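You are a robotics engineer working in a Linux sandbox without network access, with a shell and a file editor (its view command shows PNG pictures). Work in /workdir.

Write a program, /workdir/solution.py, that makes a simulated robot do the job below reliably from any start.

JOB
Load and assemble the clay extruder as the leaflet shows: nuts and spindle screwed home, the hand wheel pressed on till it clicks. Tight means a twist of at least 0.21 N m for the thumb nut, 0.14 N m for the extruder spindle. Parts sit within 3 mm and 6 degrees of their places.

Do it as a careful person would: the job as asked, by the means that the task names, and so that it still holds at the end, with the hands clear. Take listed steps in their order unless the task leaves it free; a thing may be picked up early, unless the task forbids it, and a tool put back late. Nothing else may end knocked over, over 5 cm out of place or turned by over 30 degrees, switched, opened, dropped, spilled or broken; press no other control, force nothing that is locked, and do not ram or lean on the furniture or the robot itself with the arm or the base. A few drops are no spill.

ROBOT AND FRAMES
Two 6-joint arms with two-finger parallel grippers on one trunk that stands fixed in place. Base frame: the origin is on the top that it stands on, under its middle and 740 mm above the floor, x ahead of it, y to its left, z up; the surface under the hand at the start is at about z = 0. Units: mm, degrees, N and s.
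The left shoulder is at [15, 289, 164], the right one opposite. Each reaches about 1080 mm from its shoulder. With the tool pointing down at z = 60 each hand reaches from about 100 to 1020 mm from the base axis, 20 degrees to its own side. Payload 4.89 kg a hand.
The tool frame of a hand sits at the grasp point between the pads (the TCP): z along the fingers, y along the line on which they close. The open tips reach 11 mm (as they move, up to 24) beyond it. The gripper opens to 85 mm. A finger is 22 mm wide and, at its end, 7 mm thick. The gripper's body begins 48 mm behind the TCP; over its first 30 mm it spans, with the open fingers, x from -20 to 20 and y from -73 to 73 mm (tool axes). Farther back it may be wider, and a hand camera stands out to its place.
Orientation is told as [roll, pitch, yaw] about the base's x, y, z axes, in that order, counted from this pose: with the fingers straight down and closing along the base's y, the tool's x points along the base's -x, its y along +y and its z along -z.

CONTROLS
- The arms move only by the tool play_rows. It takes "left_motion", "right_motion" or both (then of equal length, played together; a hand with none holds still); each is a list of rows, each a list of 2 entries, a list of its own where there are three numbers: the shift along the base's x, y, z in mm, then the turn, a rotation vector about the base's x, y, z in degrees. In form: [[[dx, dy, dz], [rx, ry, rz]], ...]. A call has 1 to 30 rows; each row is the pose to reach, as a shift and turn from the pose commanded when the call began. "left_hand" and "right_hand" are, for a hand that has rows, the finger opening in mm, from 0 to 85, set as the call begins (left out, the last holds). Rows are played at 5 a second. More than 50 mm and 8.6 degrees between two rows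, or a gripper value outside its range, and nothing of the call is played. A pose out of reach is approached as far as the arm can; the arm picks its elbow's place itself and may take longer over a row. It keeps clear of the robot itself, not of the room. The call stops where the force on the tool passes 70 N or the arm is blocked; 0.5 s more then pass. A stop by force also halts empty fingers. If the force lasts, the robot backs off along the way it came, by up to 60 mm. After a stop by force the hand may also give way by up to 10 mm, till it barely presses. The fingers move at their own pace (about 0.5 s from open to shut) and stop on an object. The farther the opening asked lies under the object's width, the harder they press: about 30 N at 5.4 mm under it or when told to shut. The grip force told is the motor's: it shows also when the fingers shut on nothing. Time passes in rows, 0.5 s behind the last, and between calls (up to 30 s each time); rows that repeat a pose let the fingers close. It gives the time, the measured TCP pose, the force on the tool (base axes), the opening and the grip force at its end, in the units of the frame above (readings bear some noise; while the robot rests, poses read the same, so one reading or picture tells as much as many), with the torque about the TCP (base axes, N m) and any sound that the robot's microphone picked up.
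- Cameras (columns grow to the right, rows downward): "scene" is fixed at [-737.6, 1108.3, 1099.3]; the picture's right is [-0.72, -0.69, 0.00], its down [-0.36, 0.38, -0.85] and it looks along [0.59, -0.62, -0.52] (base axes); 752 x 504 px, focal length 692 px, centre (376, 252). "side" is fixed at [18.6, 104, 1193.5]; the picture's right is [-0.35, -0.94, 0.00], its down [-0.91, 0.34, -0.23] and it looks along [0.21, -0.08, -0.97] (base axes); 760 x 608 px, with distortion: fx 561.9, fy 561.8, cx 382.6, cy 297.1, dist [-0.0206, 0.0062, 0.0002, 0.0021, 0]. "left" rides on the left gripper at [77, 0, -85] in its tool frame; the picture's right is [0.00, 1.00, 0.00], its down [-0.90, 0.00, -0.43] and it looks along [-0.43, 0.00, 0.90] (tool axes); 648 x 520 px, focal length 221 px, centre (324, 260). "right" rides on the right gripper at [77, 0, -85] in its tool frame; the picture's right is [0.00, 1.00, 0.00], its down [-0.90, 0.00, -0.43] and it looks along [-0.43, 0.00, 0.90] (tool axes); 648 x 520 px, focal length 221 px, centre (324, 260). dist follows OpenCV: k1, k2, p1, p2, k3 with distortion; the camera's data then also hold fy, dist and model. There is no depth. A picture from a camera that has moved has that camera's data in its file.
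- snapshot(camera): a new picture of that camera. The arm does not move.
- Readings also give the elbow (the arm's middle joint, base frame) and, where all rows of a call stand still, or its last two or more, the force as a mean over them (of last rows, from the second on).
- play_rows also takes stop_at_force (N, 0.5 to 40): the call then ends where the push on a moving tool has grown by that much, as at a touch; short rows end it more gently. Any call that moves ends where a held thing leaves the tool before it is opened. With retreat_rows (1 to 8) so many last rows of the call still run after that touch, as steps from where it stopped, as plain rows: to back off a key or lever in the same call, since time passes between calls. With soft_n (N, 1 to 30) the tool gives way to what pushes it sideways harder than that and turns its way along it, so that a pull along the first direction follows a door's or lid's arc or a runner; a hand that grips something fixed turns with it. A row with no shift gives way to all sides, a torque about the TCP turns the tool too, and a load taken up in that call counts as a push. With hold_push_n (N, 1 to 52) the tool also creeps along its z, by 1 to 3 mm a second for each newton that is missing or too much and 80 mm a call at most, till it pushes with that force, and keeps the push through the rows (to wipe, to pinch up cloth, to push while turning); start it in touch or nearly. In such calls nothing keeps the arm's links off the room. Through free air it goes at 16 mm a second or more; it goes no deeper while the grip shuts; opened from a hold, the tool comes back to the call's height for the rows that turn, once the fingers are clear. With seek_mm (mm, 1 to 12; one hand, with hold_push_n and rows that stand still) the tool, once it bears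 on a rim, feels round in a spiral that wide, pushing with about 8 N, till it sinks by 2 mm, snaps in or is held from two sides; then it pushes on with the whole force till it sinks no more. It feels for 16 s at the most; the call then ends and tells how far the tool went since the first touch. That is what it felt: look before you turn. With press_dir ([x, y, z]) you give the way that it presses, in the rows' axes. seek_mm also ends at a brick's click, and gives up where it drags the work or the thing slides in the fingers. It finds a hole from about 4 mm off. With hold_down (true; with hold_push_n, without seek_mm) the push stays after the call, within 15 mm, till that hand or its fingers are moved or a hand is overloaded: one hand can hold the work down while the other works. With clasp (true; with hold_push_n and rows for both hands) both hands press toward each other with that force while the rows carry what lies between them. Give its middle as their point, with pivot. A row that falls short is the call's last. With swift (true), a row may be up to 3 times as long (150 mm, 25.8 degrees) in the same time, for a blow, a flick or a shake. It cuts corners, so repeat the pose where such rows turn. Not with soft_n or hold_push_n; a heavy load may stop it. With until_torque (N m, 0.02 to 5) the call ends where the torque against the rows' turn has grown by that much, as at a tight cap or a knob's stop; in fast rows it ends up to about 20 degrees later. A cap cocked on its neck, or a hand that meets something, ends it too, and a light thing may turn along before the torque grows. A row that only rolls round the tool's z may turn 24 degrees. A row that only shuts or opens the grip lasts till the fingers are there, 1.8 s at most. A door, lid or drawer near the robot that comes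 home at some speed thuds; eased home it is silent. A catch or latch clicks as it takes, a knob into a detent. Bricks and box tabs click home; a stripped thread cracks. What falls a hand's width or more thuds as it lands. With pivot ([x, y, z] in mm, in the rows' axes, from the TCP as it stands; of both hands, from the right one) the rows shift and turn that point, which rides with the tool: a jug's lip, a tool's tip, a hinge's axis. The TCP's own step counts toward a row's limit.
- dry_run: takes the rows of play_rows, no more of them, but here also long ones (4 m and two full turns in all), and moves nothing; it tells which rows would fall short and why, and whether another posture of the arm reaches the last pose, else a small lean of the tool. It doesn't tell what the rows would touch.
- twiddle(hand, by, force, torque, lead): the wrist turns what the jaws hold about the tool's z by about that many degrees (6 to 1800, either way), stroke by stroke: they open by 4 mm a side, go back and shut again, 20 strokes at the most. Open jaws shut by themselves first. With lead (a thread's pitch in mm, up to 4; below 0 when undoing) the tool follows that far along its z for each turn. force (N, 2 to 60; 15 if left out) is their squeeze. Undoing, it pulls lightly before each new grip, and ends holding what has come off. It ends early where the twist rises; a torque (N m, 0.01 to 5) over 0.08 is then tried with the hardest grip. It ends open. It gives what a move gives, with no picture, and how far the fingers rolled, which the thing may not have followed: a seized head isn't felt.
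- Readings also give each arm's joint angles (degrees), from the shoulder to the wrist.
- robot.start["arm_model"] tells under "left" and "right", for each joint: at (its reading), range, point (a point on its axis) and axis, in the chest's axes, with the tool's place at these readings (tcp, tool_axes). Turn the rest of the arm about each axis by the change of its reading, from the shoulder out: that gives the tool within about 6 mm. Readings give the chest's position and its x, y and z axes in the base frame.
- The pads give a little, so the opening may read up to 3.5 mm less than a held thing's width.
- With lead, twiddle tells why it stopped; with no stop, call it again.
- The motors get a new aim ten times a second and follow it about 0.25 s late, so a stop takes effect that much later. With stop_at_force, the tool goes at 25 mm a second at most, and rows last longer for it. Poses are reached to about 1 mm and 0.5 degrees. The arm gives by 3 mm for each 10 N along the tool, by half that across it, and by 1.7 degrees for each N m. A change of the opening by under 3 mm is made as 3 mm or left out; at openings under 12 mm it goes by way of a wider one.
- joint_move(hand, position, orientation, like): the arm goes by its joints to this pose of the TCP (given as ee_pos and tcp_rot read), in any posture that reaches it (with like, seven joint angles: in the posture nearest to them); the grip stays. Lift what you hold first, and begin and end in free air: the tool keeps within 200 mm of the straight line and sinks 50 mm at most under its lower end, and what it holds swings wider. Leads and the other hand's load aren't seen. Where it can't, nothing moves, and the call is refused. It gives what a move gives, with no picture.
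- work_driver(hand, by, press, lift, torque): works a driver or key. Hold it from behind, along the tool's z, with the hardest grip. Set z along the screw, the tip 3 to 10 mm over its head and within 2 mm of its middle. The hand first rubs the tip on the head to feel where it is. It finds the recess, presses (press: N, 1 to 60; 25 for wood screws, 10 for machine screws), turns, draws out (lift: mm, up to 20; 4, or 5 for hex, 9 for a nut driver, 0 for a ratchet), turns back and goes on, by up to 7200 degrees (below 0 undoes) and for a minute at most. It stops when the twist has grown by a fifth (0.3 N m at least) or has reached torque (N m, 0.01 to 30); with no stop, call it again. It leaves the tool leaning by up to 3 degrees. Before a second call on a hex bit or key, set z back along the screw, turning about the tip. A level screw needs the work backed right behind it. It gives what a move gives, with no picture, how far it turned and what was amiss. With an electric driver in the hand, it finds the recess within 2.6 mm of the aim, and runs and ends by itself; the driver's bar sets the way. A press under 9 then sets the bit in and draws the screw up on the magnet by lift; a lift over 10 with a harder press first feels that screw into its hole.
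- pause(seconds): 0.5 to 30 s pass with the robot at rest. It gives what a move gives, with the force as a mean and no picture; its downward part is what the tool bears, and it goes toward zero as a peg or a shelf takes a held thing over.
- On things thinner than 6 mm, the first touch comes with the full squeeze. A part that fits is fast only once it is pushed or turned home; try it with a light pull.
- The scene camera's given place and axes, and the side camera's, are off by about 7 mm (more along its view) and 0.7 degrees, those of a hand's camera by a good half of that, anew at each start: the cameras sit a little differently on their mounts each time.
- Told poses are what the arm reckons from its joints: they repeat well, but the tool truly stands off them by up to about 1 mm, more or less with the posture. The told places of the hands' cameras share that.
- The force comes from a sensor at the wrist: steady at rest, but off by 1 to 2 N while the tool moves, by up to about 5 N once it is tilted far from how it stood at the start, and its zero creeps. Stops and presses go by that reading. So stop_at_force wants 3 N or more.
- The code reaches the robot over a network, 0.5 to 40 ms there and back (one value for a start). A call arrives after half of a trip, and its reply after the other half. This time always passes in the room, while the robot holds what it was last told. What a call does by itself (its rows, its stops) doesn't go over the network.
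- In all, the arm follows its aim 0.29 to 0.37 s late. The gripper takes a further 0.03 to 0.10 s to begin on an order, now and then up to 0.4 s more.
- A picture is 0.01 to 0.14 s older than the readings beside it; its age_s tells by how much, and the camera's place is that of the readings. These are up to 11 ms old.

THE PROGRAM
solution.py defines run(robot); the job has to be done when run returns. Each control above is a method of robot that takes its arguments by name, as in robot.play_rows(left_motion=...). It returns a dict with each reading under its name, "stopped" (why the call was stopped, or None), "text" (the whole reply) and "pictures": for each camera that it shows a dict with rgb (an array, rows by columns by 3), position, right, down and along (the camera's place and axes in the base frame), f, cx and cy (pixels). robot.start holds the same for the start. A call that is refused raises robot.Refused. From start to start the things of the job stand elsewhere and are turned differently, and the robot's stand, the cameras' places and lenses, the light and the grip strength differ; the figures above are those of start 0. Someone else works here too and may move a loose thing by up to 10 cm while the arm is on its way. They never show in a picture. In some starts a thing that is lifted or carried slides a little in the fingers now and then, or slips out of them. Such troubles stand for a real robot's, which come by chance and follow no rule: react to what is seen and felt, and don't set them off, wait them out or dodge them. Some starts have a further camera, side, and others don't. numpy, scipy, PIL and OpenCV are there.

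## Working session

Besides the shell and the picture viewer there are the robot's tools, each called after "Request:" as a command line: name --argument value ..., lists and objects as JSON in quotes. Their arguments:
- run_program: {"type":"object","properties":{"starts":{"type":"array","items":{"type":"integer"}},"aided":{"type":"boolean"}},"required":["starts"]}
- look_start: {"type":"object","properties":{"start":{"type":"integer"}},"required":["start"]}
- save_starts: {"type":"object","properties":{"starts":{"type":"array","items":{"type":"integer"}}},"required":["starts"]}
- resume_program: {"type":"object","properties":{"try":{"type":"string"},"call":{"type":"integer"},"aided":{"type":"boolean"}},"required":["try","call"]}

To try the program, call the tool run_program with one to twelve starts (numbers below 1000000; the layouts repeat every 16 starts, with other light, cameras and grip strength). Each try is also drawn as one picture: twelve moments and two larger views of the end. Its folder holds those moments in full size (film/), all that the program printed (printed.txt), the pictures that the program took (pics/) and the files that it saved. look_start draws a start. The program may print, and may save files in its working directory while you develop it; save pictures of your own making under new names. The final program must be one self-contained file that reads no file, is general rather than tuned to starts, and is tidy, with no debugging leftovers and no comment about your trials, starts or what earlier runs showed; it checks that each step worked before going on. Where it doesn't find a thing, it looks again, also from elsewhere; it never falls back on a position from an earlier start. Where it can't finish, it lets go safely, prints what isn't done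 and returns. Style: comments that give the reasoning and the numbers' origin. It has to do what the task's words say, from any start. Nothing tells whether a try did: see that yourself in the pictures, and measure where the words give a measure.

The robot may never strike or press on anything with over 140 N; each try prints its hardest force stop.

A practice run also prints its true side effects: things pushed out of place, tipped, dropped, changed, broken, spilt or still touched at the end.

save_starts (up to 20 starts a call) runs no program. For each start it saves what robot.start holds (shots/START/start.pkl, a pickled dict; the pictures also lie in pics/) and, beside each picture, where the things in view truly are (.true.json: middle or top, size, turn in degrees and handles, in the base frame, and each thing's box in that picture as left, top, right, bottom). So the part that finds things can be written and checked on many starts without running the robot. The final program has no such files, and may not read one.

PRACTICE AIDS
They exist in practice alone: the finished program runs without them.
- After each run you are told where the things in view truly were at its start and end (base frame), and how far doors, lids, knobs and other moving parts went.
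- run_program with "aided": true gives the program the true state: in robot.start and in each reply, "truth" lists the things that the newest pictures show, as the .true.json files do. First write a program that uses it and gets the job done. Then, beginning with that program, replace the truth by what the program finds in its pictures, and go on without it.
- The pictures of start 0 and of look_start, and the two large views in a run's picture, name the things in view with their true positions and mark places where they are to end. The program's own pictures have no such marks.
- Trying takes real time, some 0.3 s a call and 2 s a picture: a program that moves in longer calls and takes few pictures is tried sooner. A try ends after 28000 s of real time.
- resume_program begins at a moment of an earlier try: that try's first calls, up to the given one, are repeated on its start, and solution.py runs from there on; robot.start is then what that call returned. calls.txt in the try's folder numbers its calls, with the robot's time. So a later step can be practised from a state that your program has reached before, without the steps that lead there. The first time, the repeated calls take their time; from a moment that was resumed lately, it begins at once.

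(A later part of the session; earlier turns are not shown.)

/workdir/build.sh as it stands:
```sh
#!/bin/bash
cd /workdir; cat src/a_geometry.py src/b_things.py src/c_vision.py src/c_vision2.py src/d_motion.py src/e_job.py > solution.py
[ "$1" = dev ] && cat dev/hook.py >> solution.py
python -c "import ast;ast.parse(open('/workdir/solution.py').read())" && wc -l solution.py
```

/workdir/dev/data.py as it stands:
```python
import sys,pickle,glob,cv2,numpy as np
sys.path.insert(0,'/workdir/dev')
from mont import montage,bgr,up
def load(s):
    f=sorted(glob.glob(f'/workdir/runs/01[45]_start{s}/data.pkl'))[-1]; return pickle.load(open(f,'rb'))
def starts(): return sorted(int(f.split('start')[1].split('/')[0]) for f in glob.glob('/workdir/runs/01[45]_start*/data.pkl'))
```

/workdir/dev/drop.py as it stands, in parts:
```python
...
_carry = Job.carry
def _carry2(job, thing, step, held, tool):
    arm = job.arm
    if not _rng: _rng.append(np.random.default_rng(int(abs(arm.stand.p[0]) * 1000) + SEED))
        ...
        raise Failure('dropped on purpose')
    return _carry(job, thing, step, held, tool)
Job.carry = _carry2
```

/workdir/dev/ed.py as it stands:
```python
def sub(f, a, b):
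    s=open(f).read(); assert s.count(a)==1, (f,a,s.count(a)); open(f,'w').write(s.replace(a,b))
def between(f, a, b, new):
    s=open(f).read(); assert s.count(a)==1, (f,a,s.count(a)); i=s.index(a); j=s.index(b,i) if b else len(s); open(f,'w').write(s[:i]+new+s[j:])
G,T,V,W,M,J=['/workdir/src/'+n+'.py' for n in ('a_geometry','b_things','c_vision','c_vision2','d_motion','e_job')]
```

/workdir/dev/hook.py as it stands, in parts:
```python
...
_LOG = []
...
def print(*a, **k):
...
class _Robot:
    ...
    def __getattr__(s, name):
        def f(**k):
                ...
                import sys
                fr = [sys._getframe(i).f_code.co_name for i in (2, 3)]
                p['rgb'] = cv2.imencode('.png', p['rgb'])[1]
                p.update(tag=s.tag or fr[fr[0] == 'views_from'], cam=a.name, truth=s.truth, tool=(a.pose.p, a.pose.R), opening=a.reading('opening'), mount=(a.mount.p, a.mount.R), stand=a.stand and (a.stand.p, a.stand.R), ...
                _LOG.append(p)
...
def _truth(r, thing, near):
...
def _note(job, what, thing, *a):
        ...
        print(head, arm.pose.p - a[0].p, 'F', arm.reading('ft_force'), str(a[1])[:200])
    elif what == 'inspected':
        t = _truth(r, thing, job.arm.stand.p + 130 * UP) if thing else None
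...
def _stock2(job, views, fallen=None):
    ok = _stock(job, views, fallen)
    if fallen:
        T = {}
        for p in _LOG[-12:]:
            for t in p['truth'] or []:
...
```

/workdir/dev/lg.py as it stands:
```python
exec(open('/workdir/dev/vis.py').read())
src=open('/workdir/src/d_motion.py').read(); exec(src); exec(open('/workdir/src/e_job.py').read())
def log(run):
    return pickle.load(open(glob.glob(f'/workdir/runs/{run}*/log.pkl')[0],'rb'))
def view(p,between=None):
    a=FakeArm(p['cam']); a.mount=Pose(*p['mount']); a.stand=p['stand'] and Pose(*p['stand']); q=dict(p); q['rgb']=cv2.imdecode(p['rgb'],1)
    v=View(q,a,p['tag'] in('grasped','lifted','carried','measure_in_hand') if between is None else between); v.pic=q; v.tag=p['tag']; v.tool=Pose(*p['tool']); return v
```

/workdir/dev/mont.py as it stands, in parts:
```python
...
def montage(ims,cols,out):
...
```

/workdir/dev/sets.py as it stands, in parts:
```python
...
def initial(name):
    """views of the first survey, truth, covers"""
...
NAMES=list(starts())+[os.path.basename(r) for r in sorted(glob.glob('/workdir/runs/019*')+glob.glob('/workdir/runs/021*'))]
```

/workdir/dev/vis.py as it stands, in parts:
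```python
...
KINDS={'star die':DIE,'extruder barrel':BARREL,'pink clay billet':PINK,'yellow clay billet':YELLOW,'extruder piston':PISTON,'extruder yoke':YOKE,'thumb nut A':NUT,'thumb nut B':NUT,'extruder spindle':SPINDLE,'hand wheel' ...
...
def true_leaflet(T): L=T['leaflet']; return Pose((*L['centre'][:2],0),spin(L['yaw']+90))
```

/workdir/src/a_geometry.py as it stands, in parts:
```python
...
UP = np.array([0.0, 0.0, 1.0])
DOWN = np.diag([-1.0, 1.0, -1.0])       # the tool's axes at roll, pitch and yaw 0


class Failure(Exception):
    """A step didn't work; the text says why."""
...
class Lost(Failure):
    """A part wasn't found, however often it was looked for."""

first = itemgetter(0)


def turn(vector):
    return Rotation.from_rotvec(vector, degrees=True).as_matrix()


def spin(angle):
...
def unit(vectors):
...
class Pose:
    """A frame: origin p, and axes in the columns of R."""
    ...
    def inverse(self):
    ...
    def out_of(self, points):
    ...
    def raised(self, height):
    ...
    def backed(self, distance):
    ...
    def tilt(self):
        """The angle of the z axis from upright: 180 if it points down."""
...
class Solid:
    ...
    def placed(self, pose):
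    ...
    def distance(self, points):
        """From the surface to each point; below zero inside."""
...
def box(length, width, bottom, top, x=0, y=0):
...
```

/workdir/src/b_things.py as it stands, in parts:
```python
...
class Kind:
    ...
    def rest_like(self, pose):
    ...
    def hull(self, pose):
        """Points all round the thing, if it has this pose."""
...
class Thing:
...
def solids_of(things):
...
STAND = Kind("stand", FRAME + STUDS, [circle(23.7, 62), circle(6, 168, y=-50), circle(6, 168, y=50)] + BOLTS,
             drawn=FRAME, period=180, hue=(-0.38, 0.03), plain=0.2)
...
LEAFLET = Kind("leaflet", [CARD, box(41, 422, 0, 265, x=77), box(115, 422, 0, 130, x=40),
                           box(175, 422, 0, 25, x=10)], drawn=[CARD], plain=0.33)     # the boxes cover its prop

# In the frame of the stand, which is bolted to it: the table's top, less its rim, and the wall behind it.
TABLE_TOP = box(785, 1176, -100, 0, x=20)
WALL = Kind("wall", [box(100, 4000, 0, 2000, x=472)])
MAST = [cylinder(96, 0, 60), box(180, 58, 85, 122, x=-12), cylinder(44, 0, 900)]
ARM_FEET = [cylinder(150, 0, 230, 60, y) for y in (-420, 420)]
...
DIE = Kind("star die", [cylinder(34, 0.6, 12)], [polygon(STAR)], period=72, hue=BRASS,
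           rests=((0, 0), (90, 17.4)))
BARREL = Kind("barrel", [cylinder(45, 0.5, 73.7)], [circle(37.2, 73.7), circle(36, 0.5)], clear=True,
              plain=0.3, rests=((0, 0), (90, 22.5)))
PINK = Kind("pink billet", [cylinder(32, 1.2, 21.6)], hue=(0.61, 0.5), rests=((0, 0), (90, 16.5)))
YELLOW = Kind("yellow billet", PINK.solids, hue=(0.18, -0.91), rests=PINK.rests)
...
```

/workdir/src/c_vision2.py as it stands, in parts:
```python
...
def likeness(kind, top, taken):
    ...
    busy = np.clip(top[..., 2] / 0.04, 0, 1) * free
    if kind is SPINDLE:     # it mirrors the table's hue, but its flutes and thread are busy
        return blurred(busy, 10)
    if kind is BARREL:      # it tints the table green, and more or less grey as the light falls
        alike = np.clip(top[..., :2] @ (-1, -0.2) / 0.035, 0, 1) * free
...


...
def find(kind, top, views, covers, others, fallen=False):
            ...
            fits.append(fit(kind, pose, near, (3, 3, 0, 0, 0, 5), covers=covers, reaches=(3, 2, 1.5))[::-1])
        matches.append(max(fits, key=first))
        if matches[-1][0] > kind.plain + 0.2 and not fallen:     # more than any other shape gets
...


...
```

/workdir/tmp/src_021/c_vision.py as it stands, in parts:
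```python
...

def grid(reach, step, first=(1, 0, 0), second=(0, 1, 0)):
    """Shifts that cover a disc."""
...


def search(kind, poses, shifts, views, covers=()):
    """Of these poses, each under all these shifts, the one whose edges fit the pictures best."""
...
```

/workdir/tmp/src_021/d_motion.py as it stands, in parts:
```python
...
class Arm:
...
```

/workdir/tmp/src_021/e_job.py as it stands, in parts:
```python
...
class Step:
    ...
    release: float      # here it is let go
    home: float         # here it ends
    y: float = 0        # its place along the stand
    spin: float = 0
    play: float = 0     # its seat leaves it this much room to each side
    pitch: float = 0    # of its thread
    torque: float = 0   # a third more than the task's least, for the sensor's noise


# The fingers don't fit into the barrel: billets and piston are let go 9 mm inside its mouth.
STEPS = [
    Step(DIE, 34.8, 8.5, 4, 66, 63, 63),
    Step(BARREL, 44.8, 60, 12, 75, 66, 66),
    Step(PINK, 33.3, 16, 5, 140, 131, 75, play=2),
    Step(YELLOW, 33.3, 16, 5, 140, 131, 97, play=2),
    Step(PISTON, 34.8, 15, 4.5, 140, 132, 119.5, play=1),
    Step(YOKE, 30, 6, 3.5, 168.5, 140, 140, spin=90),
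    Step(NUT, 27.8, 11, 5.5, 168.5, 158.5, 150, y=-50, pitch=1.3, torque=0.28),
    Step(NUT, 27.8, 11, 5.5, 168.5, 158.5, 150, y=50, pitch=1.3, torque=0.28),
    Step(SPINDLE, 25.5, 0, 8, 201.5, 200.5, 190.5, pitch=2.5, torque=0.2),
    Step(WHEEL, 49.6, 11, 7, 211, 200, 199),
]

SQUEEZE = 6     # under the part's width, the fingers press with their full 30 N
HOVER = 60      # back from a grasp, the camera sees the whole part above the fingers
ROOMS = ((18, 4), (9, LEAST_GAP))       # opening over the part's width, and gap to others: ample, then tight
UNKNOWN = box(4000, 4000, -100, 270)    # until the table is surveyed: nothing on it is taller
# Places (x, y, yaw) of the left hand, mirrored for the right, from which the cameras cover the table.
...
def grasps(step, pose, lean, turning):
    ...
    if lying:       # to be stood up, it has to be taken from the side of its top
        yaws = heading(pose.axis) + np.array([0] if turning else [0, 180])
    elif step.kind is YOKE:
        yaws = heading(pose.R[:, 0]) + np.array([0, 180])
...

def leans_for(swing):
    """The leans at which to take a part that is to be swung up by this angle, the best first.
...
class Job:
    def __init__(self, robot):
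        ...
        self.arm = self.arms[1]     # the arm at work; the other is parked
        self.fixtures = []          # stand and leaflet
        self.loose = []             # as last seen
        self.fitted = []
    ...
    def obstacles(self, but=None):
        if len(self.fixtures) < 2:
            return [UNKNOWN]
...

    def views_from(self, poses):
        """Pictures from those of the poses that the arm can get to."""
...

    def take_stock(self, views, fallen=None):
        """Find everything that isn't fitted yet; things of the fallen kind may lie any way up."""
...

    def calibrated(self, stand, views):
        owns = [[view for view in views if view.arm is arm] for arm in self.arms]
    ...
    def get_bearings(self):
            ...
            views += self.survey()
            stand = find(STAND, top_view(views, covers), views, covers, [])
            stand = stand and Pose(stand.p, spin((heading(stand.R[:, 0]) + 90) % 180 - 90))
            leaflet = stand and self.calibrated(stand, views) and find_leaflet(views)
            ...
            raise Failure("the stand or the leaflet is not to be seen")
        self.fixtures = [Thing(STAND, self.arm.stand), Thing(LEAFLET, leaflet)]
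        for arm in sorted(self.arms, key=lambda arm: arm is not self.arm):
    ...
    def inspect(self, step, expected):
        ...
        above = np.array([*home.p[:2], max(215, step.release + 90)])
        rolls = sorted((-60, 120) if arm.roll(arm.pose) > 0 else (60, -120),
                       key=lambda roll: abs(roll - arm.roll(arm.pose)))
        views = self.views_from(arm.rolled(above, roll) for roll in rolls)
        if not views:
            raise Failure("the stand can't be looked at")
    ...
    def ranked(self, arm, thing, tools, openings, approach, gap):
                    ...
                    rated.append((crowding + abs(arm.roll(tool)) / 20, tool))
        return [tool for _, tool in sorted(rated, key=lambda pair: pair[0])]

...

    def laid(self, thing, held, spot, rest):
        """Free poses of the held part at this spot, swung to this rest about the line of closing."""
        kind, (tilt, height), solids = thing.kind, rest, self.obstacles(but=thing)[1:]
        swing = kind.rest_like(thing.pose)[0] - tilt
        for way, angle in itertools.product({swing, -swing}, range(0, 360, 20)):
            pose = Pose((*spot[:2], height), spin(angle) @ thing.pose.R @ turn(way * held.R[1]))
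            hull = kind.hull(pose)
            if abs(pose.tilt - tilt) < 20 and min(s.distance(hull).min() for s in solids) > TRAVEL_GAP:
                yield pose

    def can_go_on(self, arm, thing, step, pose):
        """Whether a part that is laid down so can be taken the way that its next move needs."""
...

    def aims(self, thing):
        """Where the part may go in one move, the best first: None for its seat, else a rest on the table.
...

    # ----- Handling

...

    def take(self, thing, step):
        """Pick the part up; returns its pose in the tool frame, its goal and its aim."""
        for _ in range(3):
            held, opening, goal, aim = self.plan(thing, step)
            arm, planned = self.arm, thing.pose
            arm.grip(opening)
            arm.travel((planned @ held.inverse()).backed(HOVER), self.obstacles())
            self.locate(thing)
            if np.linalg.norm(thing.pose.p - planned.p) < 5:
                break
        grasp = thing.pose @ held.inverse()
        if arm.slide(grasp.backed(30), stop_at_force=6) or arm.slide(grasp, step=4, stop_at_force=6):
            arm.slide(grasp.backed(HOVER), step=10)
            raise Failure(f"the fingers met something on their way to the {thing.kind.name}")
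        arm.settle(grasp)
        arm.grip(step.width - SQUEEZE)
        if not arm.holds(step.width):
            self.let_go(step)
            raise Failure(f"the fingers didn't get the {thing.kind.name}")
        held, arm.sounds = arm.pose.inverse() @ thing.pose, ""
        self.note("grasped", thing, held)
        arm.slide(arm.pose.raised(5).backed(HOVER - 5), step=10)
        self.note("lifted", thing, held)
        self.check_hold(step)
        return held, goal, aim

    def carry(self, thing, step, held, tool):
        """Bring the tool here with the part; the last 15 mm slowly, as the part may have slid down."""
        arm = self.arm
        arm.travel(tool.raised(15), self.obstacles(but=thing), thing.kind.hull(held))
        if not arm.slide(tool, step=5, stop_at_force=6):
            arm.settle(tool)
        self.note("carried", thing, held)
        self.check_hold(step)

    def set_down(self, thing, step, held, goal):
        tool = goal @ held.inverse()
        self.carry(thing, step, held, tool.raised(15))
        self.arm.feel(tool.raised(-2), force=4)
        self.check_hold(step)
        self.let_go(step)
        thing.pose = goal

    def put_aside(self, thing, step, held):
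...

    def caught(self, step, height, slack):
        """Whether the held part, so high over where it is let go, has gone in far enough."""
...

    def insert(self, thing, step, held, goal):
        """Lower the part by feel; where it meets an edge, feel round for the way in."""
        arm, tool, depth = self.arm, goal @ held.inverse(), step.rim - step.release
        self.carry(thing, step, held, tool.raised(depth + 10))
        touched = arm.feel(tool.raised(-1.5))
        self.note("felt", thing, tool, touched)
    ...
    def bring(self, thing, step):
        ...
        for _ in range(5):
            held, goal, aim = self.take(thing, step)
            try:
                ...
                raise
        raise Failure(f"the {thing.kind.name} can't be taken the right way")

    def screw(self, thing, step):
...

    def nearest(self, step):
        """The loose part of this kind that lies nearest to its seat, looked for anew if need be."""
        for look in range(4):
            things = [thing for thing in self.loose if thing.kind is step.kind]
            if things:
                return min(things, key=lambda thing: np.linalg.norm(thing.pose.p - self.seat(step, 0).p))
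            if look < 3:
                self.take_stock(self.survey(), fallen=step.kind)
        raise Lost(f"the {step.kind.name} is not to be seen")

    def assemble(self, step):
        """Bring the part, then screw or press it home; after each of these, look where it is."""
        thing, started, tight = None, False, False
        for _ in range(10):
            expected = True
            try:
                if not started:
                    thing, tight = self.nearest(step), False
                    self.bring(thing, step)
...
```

```bash
cd /workdir; python - <<'EOF'
exec(open('dev/ed.py').read())
sub(G,"first = itemgetter(0)\n\n\ndef turn","def turn")
sub(G,"DOWN = np.diag([-1.0, 1.0, -1.0])       # the tool's axes at roll, pitch and yaw 0\n","DOWN = np.diag([-1.0, 1.0, -1.0])       # the tool's axes at roll, pitch and yaw 0\nSCORE = itemgetter(0)                   # sorts tuples that begin with a score\n")
s=open(W).read().replace("key=first","key=SCORE"); open(W,'w').write(s)
between(V,"def grid(","def search(",'''def grid(reach, step):
    """Level shifts that cover a disc."""
    steps = np.arange(-(reach // step), reach // step + 1) * step
    return np.array([(x, y, 0.0) for x, y in itertools.product(steps, steps) if np.hypot(x, y) <= reach])


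''')
sub(J,"key=lambda pair: pair[0]","key=SCORE")
sub(J,"""for the sensor's noise

""","""for the sensor's noise
    endwise: bool = False       # held by its two ends

    def by_the_ends(self):
        length = np.ptp(self.kind.hull(Pose())[:, 2]) + 1
        return replace(self, width=length, grip=length / 2, endwise=True)


@dataclass
class Move:
    \"\"\"One lift of a part, to its seat or to a spare place.\"\"\"
    step: Step
    held: Pose          # the part in the tool's frame
    goal: Pose
    rest: tuple         # how it is laid on the table; None if it goes to its seat

    @property
    def tool(self):
        return self.goal @ self.held.inverse()

""")
sub(J,"""        yaws = heading(pose.axis) + np.array([0] if turning else [0, 180])
""","""        yaws = heading(pose.axis) + 90 * step.endwise + np.array([0] if turning else [0, 180])
""")
sub(J,"def leans_for(",'''def in_hand(step, pose, tool):
    """The part's pose in the tool frame, once the pads have turned it square to their faces."""
    seen = tool.inverse() @ pose
    axis = unit(seen.axis * ((0, 1, 0) if step.endwise else (1, 0, 1)))
    return Pose(seen.out_of(step.grip * UP) - step.grip * axis, turn(np.degrees(np.cross(seen.axis, axis))) @ seen.R)


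def leans_for(''')
between(J,"    def take_stock(","    def calibrated(",'''    def views_around(self, point, rolls):
        """A picture of this point at each of these angles of the last joint, from as near as there is room."""
        views = []
        for roll in rolls:
            for height in (0, 60, 120):
                near = self.views_from([self.arm.rolled(point + height * UP, roll)])
                views += near
                if near:
                    break
        return views

    def examine(self, kind, place, reach):
        """The pose of a fallen part on the level of this place, from three sides; None if it isn't there."""
        self.use(self.arms_for(place)[0])
        views = self.views_around(place + 120 * UP, np.array([-120, 0, 120]) * np.copysign(1, -self.arm.roll(self.arm.pose)))
        covers = MAST + solids_of(thing for thing in self.fixtures + self.fitted if not thing.kind.clear)
        solids = [TABLE] + solids_of(self.fixtures[:1] + self.fitted)
        pose = fallen_pose(kind, place, reach, views, covers, solids) if views else None
        self.note("examined", Thing(kind, pose), place)
        return pose

    def take_stock(self, views, fallen=None):
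        """Find everything that isn't fitted yet; things of the fallen kind may lie any way up."""
        covers, self.loose = self.covers(), []
        top = top_view(views, covers)
        top[TABLE_TOP.placed(self.arm.stand).distance(MAP * (1, 1, 0)) > 0] = 0
        wanted = list(LOOSE)
        for thing in self.fitted:
            wanted.remove(thing.kind)
        for kind in wanted:
            matches = find(kind, top, views, covers, solids_of(self.loose), kind is fallen)
            poses = plain_poses(kind, matches)
            if kind is fallen:
                places = (pose.out_of(kind.solids[0].pose.p) * (1, 1, 0) for _, pose in matches[:3])
                poses = filter(None, (self.examine(kind, place, 24) for place in places))
            self.loose += [Thing(kind, pose) for pose in itertools.islice(poses, 1)]
        return len(self.loose) == len(wanted)

''')
sub(J,"""            stand = find(STAND, top_view(views, covers), views, covers, [])
""","""            stand = next(plain_poses(STAND, find(STAND, top_view(views, covers), views, covers, [])), None)
""")
sub(J,"Thing(LEAFLET, leaflet)]","Thing(LEAFLET, leaflet), Thing(WALL, self.arm.stand)]")
sub(J,"""        if len(self.fixtures) < 2:""","""        if not self.fixtures:""")
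sub(J,"# stand and leaflet\n","# stand, leaflet and wall\n")
sub(J,"""    def views_from(self""",'''    def arms_for(self, place):
        """The arms that work here, the nearer first. Both reach the middle, so don't change for little."""
        arms = self.arms[::1 if place[1] + 60 * self.arm.side > 0 else -1]
        return [arm for arm in arms if place[1] * arm.side > -220]

    def views_from(self''')
between(J,"        views = self.views_from(arm.rolled(above, roll) for roll in rolls)","        if not views:","        views = self.views_around(above, rolls)\n")
between(J,"    def laid(","    def can_go_on(",'''    def laid(self, thing, held, spot, rest):
        """Free poses of the held part at this spot, swung to this rest about the line of closing."""
        (tilt, height), solids, upright = rest, self.obstacles(but=thing)[1:], DOWN @ held.R
        for lean, angle in itertools.product(range(-52, 53), range(0, 360, 20)):
            pose = Pose((*spot[:2], height), spin(angle) @ turn((0, lean, 0)) @ upright)
            if abs(pose.tilt - tilt) < 0.6 and min(s.distance(thing.kind.hull(pose)).min() for s in solids) > TRAVEL_GAP:
                yield pose

''')
between(J,"    def aims(","    # ----- Handling",'''    def aims(self, thing, step):
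        """How the part may be held and where it may go in one move, the best first.

        It goes to its seat (None) or to a rest on the table, with a quarter turn at most. A part
        that leans on something is laid on the bare table first, since its slope can't be seen well
        enough to meet a seat; so is a spindle whose tip may lie on something. A part that has
        rolled against something is taken away by its ends.
        """
        kind, rest = thing.kind, thing.kind.rest_like(thing.pose)
        tip = thing.pose.out_of(-45 * UP)
        propped = kind is SPINDLE and min(s.distance(tip) for s in self.obstacles(but=thing)[1:]) < 8
        if rest[0] <= 90 and abs(thing.pose.tilt - rest[0]) < 6 and not propped:
            yield step, None
        yield from ((step, other) for other in kind.rests if 0 <= rest[0] - other[0] <= 90)
        if rest[0] == 90 and kind is not YOKE:
            yield step.by_the_ends(), rest

    def plan(self, thing, step):
        """Choose arm and grasp; returns the grasp, the fingers' opening on their way to it, and the move."""
        arms = self.arms_for(thing.pose.p)
        for step, rest in self.aims(thing, step):
            swing = thing.kind.rest_like(thing.pose)[0] - (rest[0] if rest else 0)
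            for room, lean, arm in itertools.product(ROOMS, leans_for(swing), arms):
                for grasp in self.picks(arm, thing, step, thing.pose, lean, swing, room)[:6]:
                    self.use(arm)
                    if arm.could_reach([grasp.backed(HOVER), grasp]):
                        held = in_hand(step, thing.pose, grasp)
                        goal = self.choose_goal(arm, thing, step, held, rest)
                        if goal:
                            return grasp, step.width + room[0], Move(step, held, goal, rest)
                        break       # the other grasps at this lean hold it alike
        raise Failure(f"no hand can take the {thing.kind.name} where it is")

''')
between(J,"    def take(self","    def caught(",'''    def take(self, thing, step):
        """Pick the part up; returns the move that is planned for it."""
        for _ in range(3):
            grasp, opening, move = self.plan(thing, step)
            arm, planned = self.arm, thing.pose
            arm.grip(opening)
            arm.travel(grasp.backed(HOVER), self.obstacles())
            self.locate(thing)
            if np.linalg.norm(thing.pose.p - planned.p) < 5:
                break
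        step, grasp = move.step, thing.pose @ planned.inverse() @ grasp
        if arm.slide(grasp.backed(30), stop_at_force=6) or arm.slide(grasp, step=4, stop_at_force=6):
            arm.slide(grasp.backed(HOVER), step=10)
            raise Failure(f"the fingers met something on their way to the {thing.kind.name}")
        arm.settle(grasp)
        arm.grip(step.width - SQUEEZE)
        if not arm.holds(step.width):
            self.let_go(step)
            raise Failure(f"the fingers didn't get the {thing.kind.name}")
        move.held, arm.sounds = in_hand(step, thing.pose, arm.pose), ""
        self.note("grasped", thing, move.held)
        arm.slide(arm.pose.raised(5).backed(HOVER - 5), step=10)
        self.note("lifted", thing, move.held)
        self.check_hold(step)
        return move

    def carry(self, thing, move, height):
        """Bring the part so high over its goal; the last 15 mm slowly, as it may have slid down."""
        arm, tool = self.arm, move.tool.raised(height)
        arm.travel(tool.raised(15), self.obstacles(but=thing), thing.kind.hull(move.held))
        if not arm.slide(tool, step=5, stop_at_force=6):
            arm.settle(tool)
        self.note("carried", thing, move.held)
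        self.check_hold(move.step)

    def set_down(self, thing, move):
        self.carry(thing, move, 15)
        self.arm.feel(move.tool.raised(-2), force=4)
        self.check_hold(move.step)
        self.let_go(move.step)
        thing.pose = move.goal

    def put_aside(self, thing, move):
        """Lay the held part on a spare place, or else on whatever lies straight under it."""
        rest = thing.kind.rest_like(thing.pose)
        goal = self.choose_goal(self.arm, thing, move.step, move.held, rest)
        try:
            if goal:
                return self.set_down(thing, replace(move, goal=goal, rest=rest))
        except NoWay:
            pass
        self.arm.slide(self.arm.pose.raised(-self.arm.pose.p[2]), step=5, stop_at_force=4)
        self.let_go(move.step)

''')
sub(J,"def insert(self, thing, step, held, goal):","def insert(self, thing, move):")
sub(J,"""        arm, tool, depth = self.arm, goal @ held.inverse(), step.rim - step.release
        self.carry(thing, step, held, tool.raised(depth + 10))
""","""        arm, tool, step = self.arm, move.tool, move.step
        depth = step.rim - step.release
        self.carry(thing, move, depth + 10)
""")
sub(J,"                thing.pose = goal\n                return self.let_go","                thing.pose = move.goal\n                return self.let_go")
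between(J,"            held, goal, aim = self.take(thing, step)","                raise\n        raise Failure(f\"the {thing.kind.name} can't be taken","""            move = self.take(thing, step)
            try:
                if move.rest is None:
                    return self.insert(thing, move)
                self.set_down(thing, move)
            except Failure:
                if self.arm.holds(move.step.width):
                    self.put_aside(thing, move)
""")
between(J,"    def nearest(self","    def assemble(",'''    def nearest(self, step):
        """The loose part of this kind that lies nearest to its seat.

        If none is known, it is looked for on the table, on the stand, and twice more on the table.
        """
        kind, seat = step.kind, self.seat(step, 0).p
        for level in (None, step.level, None, None, None):
            things = [thing for thing in self.loose if thing.kind is kind]
            if things:
                return min(things, key=lambda thing: np.linalg.norm(thing.pose.p - seat))
            if level is None:
                self.take_stock(self.survey(), fallen=kind)
            else:
                pose = self.examine(kind, self.arm.stand.p + level * UP, 66)
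                self.loose += [Thing(kind, pose)] if pose else []
        raise Lost(f"the {kind.name} is not to be seen")

''')
EOF
grep -n "level" src/e_job.py | head
```

```text
69:    """Tool poses that close level across the part, leaning about the line on which they close."""
179:        """The pose of a fallen part on the level of this place, from three sides; None if it isn't there."""
531:        for level in (None, step.level, None, None, None):
535:            if level is None:
538:                pose = self.examine(kind, self.arm.stand.p + level * UP, 66)
```

```bash
cd /workdir; python --version; python - <<'EOF'
exec(open('dev/ed.py').read())
between(J,"        kind, seat = step.kind, self.seat(step, 0).p","    def assemble(",'''        kind, levels = step.kind, [0, step.ledge, 0, 0]
        while not any(thing.kind is kind for thing in self.loose):
            if not levels:
                raise Lost(f"the {kind.name} is not to be seen")
            level = levels.pop(0)
            if level:
                pose = self.examine(kind, self.arm.stand.p + level * UP, 66)
                self.loose += [Thing(kind, pose)] if pose else []
            else:
                self.take_stock(self.survey(), fallen=kind)
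        return min((thing for thing in self.loose if thing.kind is kind),
                   key=lambda thing: np.linalg.norm(thing.pose.p - self.seat(step, 0).p))

''')
sub(J,"    home: float         # here it ends\n","    home: float         # here it ends\n    ledge: float        # the top of the stand so far, on which it may land if it slips\n")
between(J,"    Step(DIE,","]\n\nSQUEEZE","""    Step(DIE, 34.8, 8.5, 4, 66, 63, 63, 66),
    Step(BARREL, 44.8, 60, 12, 75, 66, 66, 66),
    Step(PINK, 33.3, 16, 5, 140, 131, 75, 136, play=2),
    Step(YELLOW, 33.3, 16, 5, 140, 131, 97, 136, play=2),
    Step(PISTON, 34.8, 15, 4.5, 140, 132, 119.5, 136, play=1),
    Step(YOKE, 30, 6, 3.5, 168.5, 140, 140, 168, spin=90),
    Step(NUT, 27.8, 11, 5.5, 168.5, 158.5, 150, 150, y=-50, pitch=1.3, torque=0.28),
    Step(NUT, 27.8, 11, 5.5, 168.5, 158.5, 150, 150, y=50, pitch=1.3, torque=0.28),
    Step(SPINDLE, 25.5, 0, 8, 201.5, 200.5, 190.5, 150, pitch=2.5, torque=0.2),
    Step(WHEEL, 49.6, 11, 7, 211, 200, 199, 166),
""")
between(J,"        (tilt, height), solids, upright = rest","    def can_go_on(",'''        (tilt, height), solids = rest, self.obstacles(but=thing)[1:]
        # The least lean of the hand that brings the part to this tilt.
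        swung = [turn((0, lean, 0)) @ DOWN @ held.R for lean in sorted(range(-90, 91), key=abs)]
        R = min(swung, key=lambda R: round(abs(Pose(R=R).tilt - tilt)))
        for angle in range(0, 360, 20):
            pose = Pose((*spot[:2], height), spin(angle) @ R)
            hull = thing.kind.hull(pose)
            if abs(pose.tilt - tilt) < 1 and min(solid.distance(hull).min() for solid in solids) > TRAVEL_GAP:
                yield pose

''')
between(J,"        views = []\n        for roll in rolls:","    def examine(",'''        views, now = [], self.arm.roll(self.arm.pose)
        for roll in sorted(rolls, key=lambda roll: abs(roll - now)):
            for height in (0, 60, 120):
                near = self.views_from([self.arm.rolled(point + height * UP, roll)])
                views += near
                if near:
                    break
        return views

''')
sub(J,"np.array([-120, 0, 120]) * np.copysign(1, -self.arm.roll(self.arm.pose)))","(-120, 0, 120))")
between(J,"        rolls = sorted((-60, 120)","        if not views:","        views = self.views_around(above, (-60, 120) if arm.roll(arm.pose) > 0 else (60, -120))\n")
# hook
H='dev/hook.py'
sub(H,"    elif what == 'inspected':","""    elif what == 'examined':
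        t = _truth(r, thing, a[0]); mid = {DIE:6,BARREL:37,PINK:11,YELLOW:11,PISTON:9.5,YOKE:5,NUT:8,SPINDLE:-15.5,WHEEL:10}[thing.kind]
        for p in _LOG[-3:]: p['extra'] = (thing.kind.name, a[0])
        print(head, a[0] - arm.stand.p, '->', thing.pose and (thing.pose.out_of(mid * UP) - arm.stand.p, round(thing.pose.tilt)), 'true', t and (t['centre'] - arm.stand.p, t['tilt']))
    elif what == 'inspected':""")
sub(H,"fr = [sys._getframe(i).f_code.co_name for i in (2, 3)]","fr = [sys._getframe(i).f_code.co_name for i in (2, 3, 4)]; fr = [f for f in fr if not f.startswith('views_')]")
sub(H,"fr[fr[0] == 'views_from']","fr[0]")
sub(H,"    if fallen:\n        T = {}\n        for p in _LOG[-12:]:","    if fallen and not ok:\n        T = {}\n        for p in _LOG[-24:]:")
D='dev/drop.py'
sub(D,"def _carry2(job, thing, step, held, tool):\n    arm = job.arm","def _carry2(job, thing, move, height):\n    arm = job.arm; step, held, tool = move.step, move.held, move.tool.raised(height)")
sub(D,"return _carry(job, thing, step, held, tool)","return _carry(job, thing, move, height)")
EOF
./build.sh dev
cat > dev/t_find.py <<'EOF'
exec(open('/workdir/dev/sets.py').read())
for n in NAMES[int(sys.argv[1])::2]:
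    V,T,cov=initial(n); t0=time.time(); st=V[-1].arm.stand; mounts=[v.arm.mount for v in V]
    for v in V: v.arm.mount=Pose()
    V0=[v for v in V if v.tag=='survey'][:12]; m=find(STAND,top_view(V0,MAST+ARM_FEET),V0,MAST+ARM_FEET,[]); out=[f'stand {np.linalg.norm(m[0][1].p-st.p):.1f} {m[0][0]:.2f} |']
    for v,m in zip(V,mounts): v.arm.mount=m
    cov=cov+solids_of([Thing(WALL,st)]); top=top_view(V,cov); top[TABLE_TOP.placed(st).distance(MAP*(1,1,0))>0]=0; others=[]
    L=[t for k,t in T.items()] if isinstance(n,int) else [t for p in log(n)[:24] for t in p['truth'] or []]
    for K in LOOSE:
        m=find(K,top,V,cov,others); p=next(plain_poses(K,m),None)
        if p is None: out.append(f'**{K.name} NONE**'); continue
        others+=[x.placed(p) for x in K.solids]
        c=p.out_of(np.array([0,0,-15.5])) if K is SPINDLE else p.p
        e=min(np.hypot(*(c-t['centre'])[:2]) for t in L if KINDS.get(t['name'],NUT if t['name']=='thumb nut' else 0) is K)
        out.append(f"{'**'+K.name[:4]+' %.1f '%e if e>3 else ''}{m[0][0]*100:.0f}"+(f'({len(m)})' if len(m)>1 else ''))
    print(str(n)[-2:],' '.join(out),round(time.time()-t0),flush=True)
EOF
(python dev/t_find.py 0 > tmp/o0.txt 2>&1 &  python dev/t_find.py 1 > tmp/o1.txt 2>&1; wait); cat tmp/o0.txt tmp/o1.txt
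```

```text
Python 3.13.15
1475 solution.py
16 stand 2.8 0.33 | 76 88 74 69 71 72(2) 77 79 68 61 64 37(6) 28(6) 30
18 stand 2.2 0.35 | 84 88 77 74 75 77(2) 75 82 80 61 78 43(7) **spin 866.5 45(4) 27
20 stand 2.4 0.40 | 81 89 82 81 82 86(2) 87 86 87 65 72 45(7) 40 22
22 stand 1.4 0.40 | 83 80 78 76 75 83(2) 85 87 89 72 78 49(6) 43 22
24 stand 3.8 0.41 | 84 90 82 75 80 81(2) 86 84 84 68 68 42(5) **spin 5.9 29(7) 31
26 stand 5.9 0.36 | 81 85 68 65 77 69(2) 71 73 72 57 69 49(7) 41 21
28 stand 6.7 0.37 | 79 71 57(2) 76 77(2) 64(2) 63 74(2) 55(6) 61 73 43(7) 31(7) 34
30 stand 4.6 0.30 | 89 88 69 66 78 81(2) 81 74 72 61 68 47(7) 41 22
32 stand 3.1 0.38 | 90 91 82 76 78 82(2) 85 84 70 63 76 45(7) 37(6) 34
34 stand 0.8 0.49 | 89 88 84 78 85 72(2) 83 82 87 70 78 51 **spin 863.9 64(6) 25
36 stand 3.4 0.39 | 83 93 81 81 66(2) 73(2) 71 76 77 64 63 41(7) 36(7) 32
38 stand 0.3 0.34 | 78 79 64 65 76 70(2) 79 68 73 59 71 42(7) 29(6) 31
40 stand 6.6 0.31 | 83 90 83 78 79(2) 79(2) 89 83 82 67 69 41(4) **spin 4.8 29(7) 30
43 stand 7.0 0.35 | 86 83 65 71 71(3) 65(2) 76 75 80 66 72 40(7) 30(7) 31
42 stand 2.5 0.30 | 83 88 73 73 83 78(2) 83 76 75 54(7) 70 42(7) 35(7) 34
45 stand 3.5 0.31 | 86 89 76 78 80(2) 82(2) 80 86 68 58 70 47(7) 41 21
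47 stand 1.8 0.39 | 88 84 72 74 73(2) 74(2) 75 78 76 64 71 50(4) **spin 3.5 30(6) 32
49 stand 2.4 0.41 | **pink billet NONE** **blue billet NONE** **yoke NONE** **spindle rest NONE** **ribbon die NONE** **star die NONE** **yellow billet NONE** **thumb nut NONE** **thumb nut NONE** **hand wheel NONE** **piston NONE** **barrel NONE** **spindle NONE** 14
17 stand 7.2 0.32 | 84 77 66 70 77(2) 81(2) 68 82 80 61 58(7) 48(7) 35(6) 29
19 stand 4.5 0.31 | 84 88 84 80 71 78(2) 77 82 76 66 79 44(4) 41(2) 23
21 stand 4.1 0.29 | 68 81 67 73 75 76(2) 80 63 66 60 74 49(6) 31(7) 33
23 stand 0.9 0.39 | 87 88 77 74 80(2) 85(2) 69 89 90 68 69 49(7) 38(7) 31
25 stand 7.6 0.28 | 89 87 88 74 82 75(3) 82 83 73 69 80 48(6) 43 20
27 stand 1.7 0.35 | 80 88 66 58(5) 71(2) 59(7) 73 70 71 62 69 36(7) 35(6) 29
29 stand 2.1 0.42 | 85 87 84 77 80 87(2) 86 86 75 58 71 47(7) 42 15
31 stand 1.7 0.41 | 91 87 74 66 78 79(2) 81 75 73 67 69 46(7) 32(6) 29
33 stand 0.6 0.47 | 87 86 78 78 78(2) 79(2) 75 85 84 66 76 50(4) 39(7) 32
35 stand 4.5 0.41 | 86 83 80 80 65 74(2) 74 74 74 63 78 42(5) 38(6) 24
37 stand 1.3 0.36 | 77 80 84 71 78(2) 72 83 79 78 62 73 55 **spin 3.1 38(7) 29
39 stand 1.4 0.42 | 76 86 81 75 79(2) 80(2) 72 79 78 65 66 39(7) 37(6) 25
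41 stand 2.2 0.39 | 84 79 82 77 83(2) 64(2) 77 65 73 60 76 50(7) 42 21
47 stand 2.1 0.38 | 89 87 66 75 71(2) 72(2) 70 74 74 63 70 48(5) **spin 3.3 27(7) 32
44 stand 7.2 0.30 | 77 74 83 74 72(3) 78 68 87 85 67 80 48(7) 35(7) 36
46 stand 4.1 0.43 | 89 85 85 78 86 89(2) 86 81 83 70 71 49(7) 35(7) 28
48 stand 0.3 0.54 | 86 89 71 80 73(2) 71(2) 78 87 75 65 77 42(7) 34(6) 27
50 stand 1.9 0.44 | 90 89 84 69 82 71(2) 78 83 79 66 81 48(7) 29(7) 28
```

```bash
cd /workdir; cat > dev/t_dbg.py <<'EOF'
exec(open('/workdir/dev/sets.py').read())
ims=[]
for n in (18,'019_start34','021_start49',24):
    V,T,cov=initial(n); st=V[-1].arm.stand; print(n,len(V),vec(st),vec(V[0].arm.mount),vec(V[-1].arm.mount))
    cov=cov+solids_of([Thing(WALL,st)]); top=top_view(V,cov); top[TABLE_TOP.placed(st).distance(MAP*(1,1,0))>0]=0
    others=[]
    for k,t in T.items():
        K=KINDS.get(k,NUT if k=='thumb nut' else None)
        if K and K is not SPINDLE: others+=solids_of([Thing(K,Pose((*t['centre'][:2],0),spin(t['yaw'])))])
    m=find(SPINDLE,top,V,cov,others); print([(round(q,2),p.p[:2]-st.p[:2]) for q,p in m],T['extruder spindle']['centre']-st.p)
    lk=likeness(SPINDLE,top,cov+others)
    ims.append(cv2.resize(np.clip(np.dstack([top[...,2]*4000,lk*400,lk*400]),0,255).astype(np.uint8)[::-1,::-1],None,fx=1.5,fy=1.5))
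montage(ims,2,'tmp/a.png')
EOF
python dev/t_dbg.py
```

```text
18 24 [314.72  14.61   0.     0.     0.    -0.04] [ 0.42  1.15 -3.79  0.31 -0.18 -0.27] [-1.76  6.44  3.19 -0.12 -0.12  0.02]
[(np.float64(0.45), array([203.47, 573.77])), (np.float64(0.33), array([ 180.59, -271.64])), (np.float64(0.26), array([ 182.62, -274.16])), (np.float64(0.13), array([-219.56,  -18.97]))] [ 168.28 -279.61   11.  ]
019_start34 24 [315.1   15.35   0.     0.     0.     0.  ] [-0.72  1.23  0.76  0.16  0.19 -0.09] [-0.72  1.23  0.76  0.16  0.19 -0.09]
[(np.float64(0.64), array([207.51, 568.87])), (np.float64(0.31), array([ 179.82, -271.04])), (np.float64(0.23), array([ 162.58, -272.39])), (np.float64(0.19), array([-92.39, -16.63])), (np.float64(0.16), array([-215.24,  313.87])), (np.float64(0.15), array([-369.63, -308.71])), (np.float64(0.12), array([-219.69,  -19.8 ]))] [ 167.9  -280.35   11.  ]
021_start49 24 [264.62 -35.61   0.     0.     0.    -0.09] [ 0.37  0.13 -1.04  0.04 -0.16  0.47] [ 0.37  0.13 -1.04  0.04 -0.16  0.47]
[] [-267.62 -197.39   11.  ]
24 24 [264.8   14.94   0.     0.     0.     0.01] [-1.62 -1.97 -1.05  0.05 -0.22 -0.02] [-3.95  2.96  2.8  -0.07 -0.34  0.17]
[(np.float64(0.29), array([ -53.66, -159.56])), (np.float64(0.27), array([ -54.9 , -157.52])), (np.float64(0.26), array([314.41, 555.79])), (np.float64(0.18), array([-205.67,  -23.95])), (np.float64(0.15), array([-336.71, -308.44])), (np.float64(0.15), array([-181.24, -346.57])), (np.float64(0.14), array([-160.67,  320.26]))] [ -68.8  -148.94   11.  ]
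```

View /workdir/tmp/a.png

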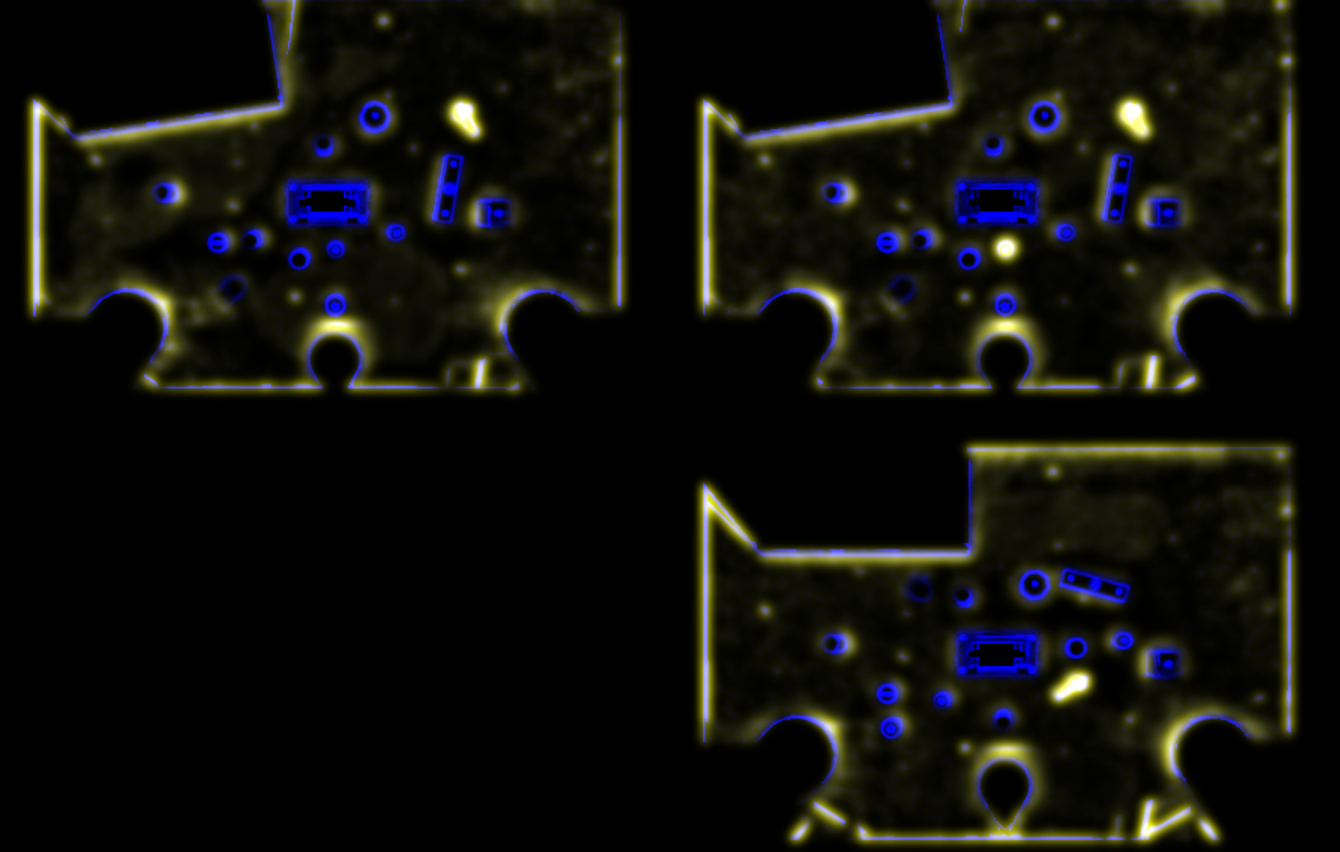

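```bash
cd /workdir; python - <<'EOF'
exec(open('dev/ed.py').read())
between(T,"# In the frame of the stand, which","WALL = ","""# In the frame of the stand, which is bolted to the table: the table less a rim of 25 mm, and the wall.
OVER_TABLE = box(755, 1146, 0, 100, x=20)
""")
sub(J,"top[TABLE_TOP.placed(self.arm.stand).distance(MAP * (1, 1, 0)) > 0] = 0","top[OVER_TABLE.placed(self.arm.stand).distance(MAP) > 0] = 0")
sub('dev/t_find.py',"TABLE_TOP.placed(st).distance(MAP*(1,1,0))","OVER_TABLE.placed(st).distance(MAP)")
EOF
cat > dev/t_sp.py <<'EOF'
exec(open('/workdir/dev/vis.py').read())
TOPS={}
for i in (0,1): TOPS.update(pickle.load(open(f'/workdir/tmp/tops{i}.pkl','rb')))
E={}
for n,(top,T) in TOPS.items():
    top=top.astype(np.float32); st=Pose((*np.add(T['spindle rest']['centre'][:2],(20,335)),0))
    top[OVER_TABLE.placed(st).distance(MAP)>0]=0
    taken=MAST+ARM_FEET+solids_of([Thing(STAND,st),Thing(LEAFLET,true_leaflet(T))])
    for k,t in T.items():
        K=KINDS.get(k,NUT if k=='thumb nut' else None)
        if K and K is not SPINDLE: taken+=solids_of([Thing(K,Pose((*t['centre'][:2],0),spin(t['yaw'])))])
    c=np.array([*T['extruder spindle']['centre'][:2],12.]); d=np.linalg.norm(MAP-c,axis=-1)
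    free=np.all([s.distance(MAP)>8 for s in taken],axis=0)&~((top[...,1]<-.3)&(cv2.dilate(np.uint8(top[...,1]<-.3),np.ones((3,3)))>0))
    free&=cv2.dilate(np.uint8(top[...,1]<-.4),np.ones((9,9)))==0
    free|=d<30
    for sat in (0.04,0.06):
      busy=np.float32(np.clip(top[...,2]/sat,0,1)*free)
      for k in (1,3,5,7):
        lk=blurred(cv2.erode(busy,cv2.getStructuringElement(cv2.MORPH_ELLIPSE,(k,k))),10 if k==1 else 6)
        i=np.unravel_index(np.argmax(lk*(d<45)),d.shape)
        E.setdefault((sat,k),[]).append((lk[d<30].max(),lk[d>60].max(),d[i]))
for k,e in E.items(): e=np.array(e); print(k,'true',np.sort(e[:,0])[:3],'false',np.sort(e[:,1])[-3:],'ratio',np.sort(e[:,1]/e[:,0])[-3:],'d',np.sort(e[:,2])[[0,1,-2,-1]])
EOF
python dev/t_sp.py
```

```text
(0.04, 1) true [0.75 0.75 0.77] false [0.74 0.76 0.8 ] ratio [0.88 0.9  0.94] d [ 2.83  3.61 17.09 28.44]
(0.04, 3) true [0.78 0.8  0.8 ] false [0.77 0.84 0.88] ratio [0.89 0.91 0.96] d [ 2.24  2.24 26.08 31.4 ]
(0.04, 5) true [0.59 0.6  0.6 ] false [0.59 0.6  0.68] ratio [0.78 0.8  0.96] d [ 2.24  2.83 19.24 32.02]
(0.04, 7) true [0.39 0.41 0.47] false [0.41 0.41 0.48] ratio [0.79 0.88 0.88] d [ 2.    2.24 28.44 29.12]
(0.06, 1) true [0.62 0.63 0.64] false [0.62 0.65 0.67] ratio [0.82 0.86 0.98] d [ 2.24  4.47 17.09 17.2 ]
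(0.06, 3) true [0.62 0.63 0.67] false [0.63 0.63 0.68] ratio [0.74 0.75 0.99] d [ 1.    2.24 19.24 19.72]
(0.06, 5) true [0.4  0.42 0.42] false [0.4  0.42 0.45] ratio [0.71 0.75 0.92] d [ 2.24  2.24 18.36 19.24]
(0.06, 7) true [0.26 0.28 0.31] false [0.27 0.28 0.32] ratio [0.79 0.88 0.88] d [ 2.    2.24 28.44 29.12]
```

```bash
cd /workdir; python - <<'EOF'
exec(open('dev/ed.py').read())
sub(W,"""    if kind is SPINDLE:     # it mirrors the table's hue, but its flutes and thread are busy
        return blurred(busy, 10)
""","""    if kind is SPINDLE:     # it mirrors the table's hue, but its fluted head is busy, and wider than a line
        return blurred(cv2.erode(np.float32(busy), cv2.getStructuringElement(cv2.MORPH_ELLIPSE, (5, 5))), 6)
""")
EOF
cat > dev/t_sp2.py <<'EOF'
exec(open('/workdir/dev/sets.py').read())
TOPS={}
for i in (0,1): TOPS.update(pickle.load(open(f'/workdir/tmp/tops{i}.pkl','rb')))
for n in NAMES[int(sys.argv[1])::2]:
    V,T,cov=initial(n); st=V[-1].arm.stand; top=TOPS[n][0].astype(np.float32); top[OVER_TABLE.placed(st).distance(MAP)>0]=0; others=[]
    L=[t for k,t in T.items()] if isinstance(n,int) else [t for p in log(n)[:24] for t in p['truth'] or []]
    for t in {(t['name'],*t['centre']):t for t in L}.values():
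        K=KINDS.get(t['name'],NUT if t['name']=='thumb nut' else None)
        if K and K not in (SPINDLE,BARREL): others+=solids_of([Thing(K,Pose((*t['centre'][:2],0),spin(t['yaw'])))])
    out=[]
    for K,name,mid in ((BARREL,'extruder barrel',37),(SPINDLE,'extruder spindle',-15.5)):
        pl=K.plain; K.plain=1; m=find(K,top,V,cov,others); K.plain=pl
        e=[np.hypot(*(p.out_of(mid*UP)-T[name]['centre'])[:2]) for q,p in m]
        f=[(q,p) for (q,p),x in zip(m,e) if x>50]
        out.append('%.2f e %.1f false %s'%(m[0][0],e[0],f and '%.2f %s'%(f[0][0],(f[0][1].p-st.p)[:2].round())))
        others+=solids_of([Thing(K,m[0][1])])
    print(str(n)[-2:],' | '.join(out),flush=True)
EOF
(python dev/t_sp2.py 0 > tmp/o0.txt 2>&1 &  python dev/t_sp2.py 1 > tmp/o1.txt 2>&1; wait); cat tmp/o0.txt tmp/o1.txt
```

```text
16 0.37 e 0.7 false 0.15 [-310. -251.] | 0.33 e 0.8 false 0.17 [-185.  378.]
18 0.43 e 0.8 false 0.12 [ 185. -273.] | 0.33 e 1.1 false 0.19 [-255.  -27.]
20 0.45 e 1.0 false [] | 0.40 e 0.1 false 0.18 [-264.   37.]
22 0.49 e 0.5 false 0.08 [-162.  328.] | 0.43 e 0.9 false 0.17 [-258. -133.]
24 0.42 e 0.7 false 0.10 [-339.  288.] | 0.27 e 4.7 false 0.18 [-206.  -24.]
26 0.49 e 2.5 false [] | 0.41 e 2.1 false 0.17 [-183.  347.]
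28 0.43 e 0.6 false 0.09 [ 14. 261.] | 0.31 e 1.4 false 0.17 [-257. -136.]
30 0.47 e 0.4 false 0.13 [ -29. -139.] | 0.41 e 1.1 false 0.17 [-253.    1.]
32 0.45 e 0.4 false 0.12 [174.  97.] | 0.37 e 0.6 false 0.20 [-264.   36.]
34 0.51 e 0.2 false 0.11 [ 184. -272.] | 0.31 e 0.3 false 0.17 [-206. -371.]
36 0.41 e 0.6 false [] | 0.41 e 0.8 false 0.16 [-193. -282.]
38 0.42 e 1.0 false 0.09 [-276.  212.] | 0.27 e 1.5 false 0.15 [-203.  210.]
40 0.41 e 0.6 false [] | 0.28 e 4.6 false 0.20 [-216.  -54.]
43 0.40 e 0.8 false 0.08 [-267.  269.] | 0.34 e 1.8 false 0.17 [-363. -306.]
42 0.42 e 1.5 false [] | 0.35 e 1.2 false 0.19 [-186.  345.]
45 0.47 e 0.9 false 0.12 [ 203. -173.] | 0.41 e 0.8 false 0.16 [-184. -372.]
47 0.50 e 0.6 false 0.11 [-318. -254.] | 0.30 e 3.5 false 0.19 [-213.   70.]
49 0.40 e 1.4 false 0.09 [-337.  293.] | 0.44 e 1.1 false 0.17 [-202.   51.]
17 0.48 e 0.9 false [] | 0.35 e 1.5 false 0.19 [-215.   72.]
19 0.44 e 1.3 false 0.14 [-368. -279.] | 0.40 e 0.9 false 0.20 [-341. -288.]
21 0.49 e 1.4 false 0.10 [-261.  267.] | 0.34 e 1.8 false 0.16 [-270. -368.]
23 0.49 e 0.3 false [] | 0.38 e 1.5 false 0.16 [-255.  -37.]
25 0.48 e 0.8 false 0.09 [-225.  -85.] | 0.43 e 1.4 false 0.16 [-255. -133.]
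27 0.36 e 0.9 false 0.17 [-347.  182.] | 0.35 e 1.7 false 0.23 [-207.  296.]
29 0.47 e 0.9 false [] | 0.42 e 2.7 false 0.18 [-265.   20.]
31 0.46 e 1.8 false 0.09 [-345.  294.] | 0.32 e 2.4 false 0.24 [-214.   71.]
33 0.50 e 0.5 false 0.14 [-340. -266.] | 0.38 e 0.3 false 0.15 [-199.   49.]
35 0.42 e 0.6 false 0.11 [-314. -264.] | 0.38 e 1.0 false 0.29 [-291.  395.]
37 0.56 e 0.9 false [] | 0.37 e 3.2 false 0.24 [-371. -357.]
39 0.39 e 0.5 false 0.10 [-340.  272.] | 0.37 e 1.3 false 0.19 [-336.  -70.]
41 0.50 e 0.3 false 0.11 [-224.  -98.] | 0.42 e 1.5 false 0.18 [-258. -150.]
47 0.48 e 0.4 false 0.12 [-364.  333.] | 0.29 e 0.8 false 0.20 [-370. -253.]
44 0.48 e 1.7 false 0.12 [-328. -464.] | 0.35 e 0.9 false 0.20 [-274.  -75.]
46 0.49 e 1.7 false [] | 0.35 e 1.6 false 0.28 [-25. -87.]
48 0.42 e 0.6 false 0.13 [165. 104.] | 0.36 e 0.3 false 0.18 [-264.   37.]
50 0.48 e 1.4 false 0.11 [ 186. -270.] | 0.29 e 1.5 false 0.15 [-216.  312.]
```

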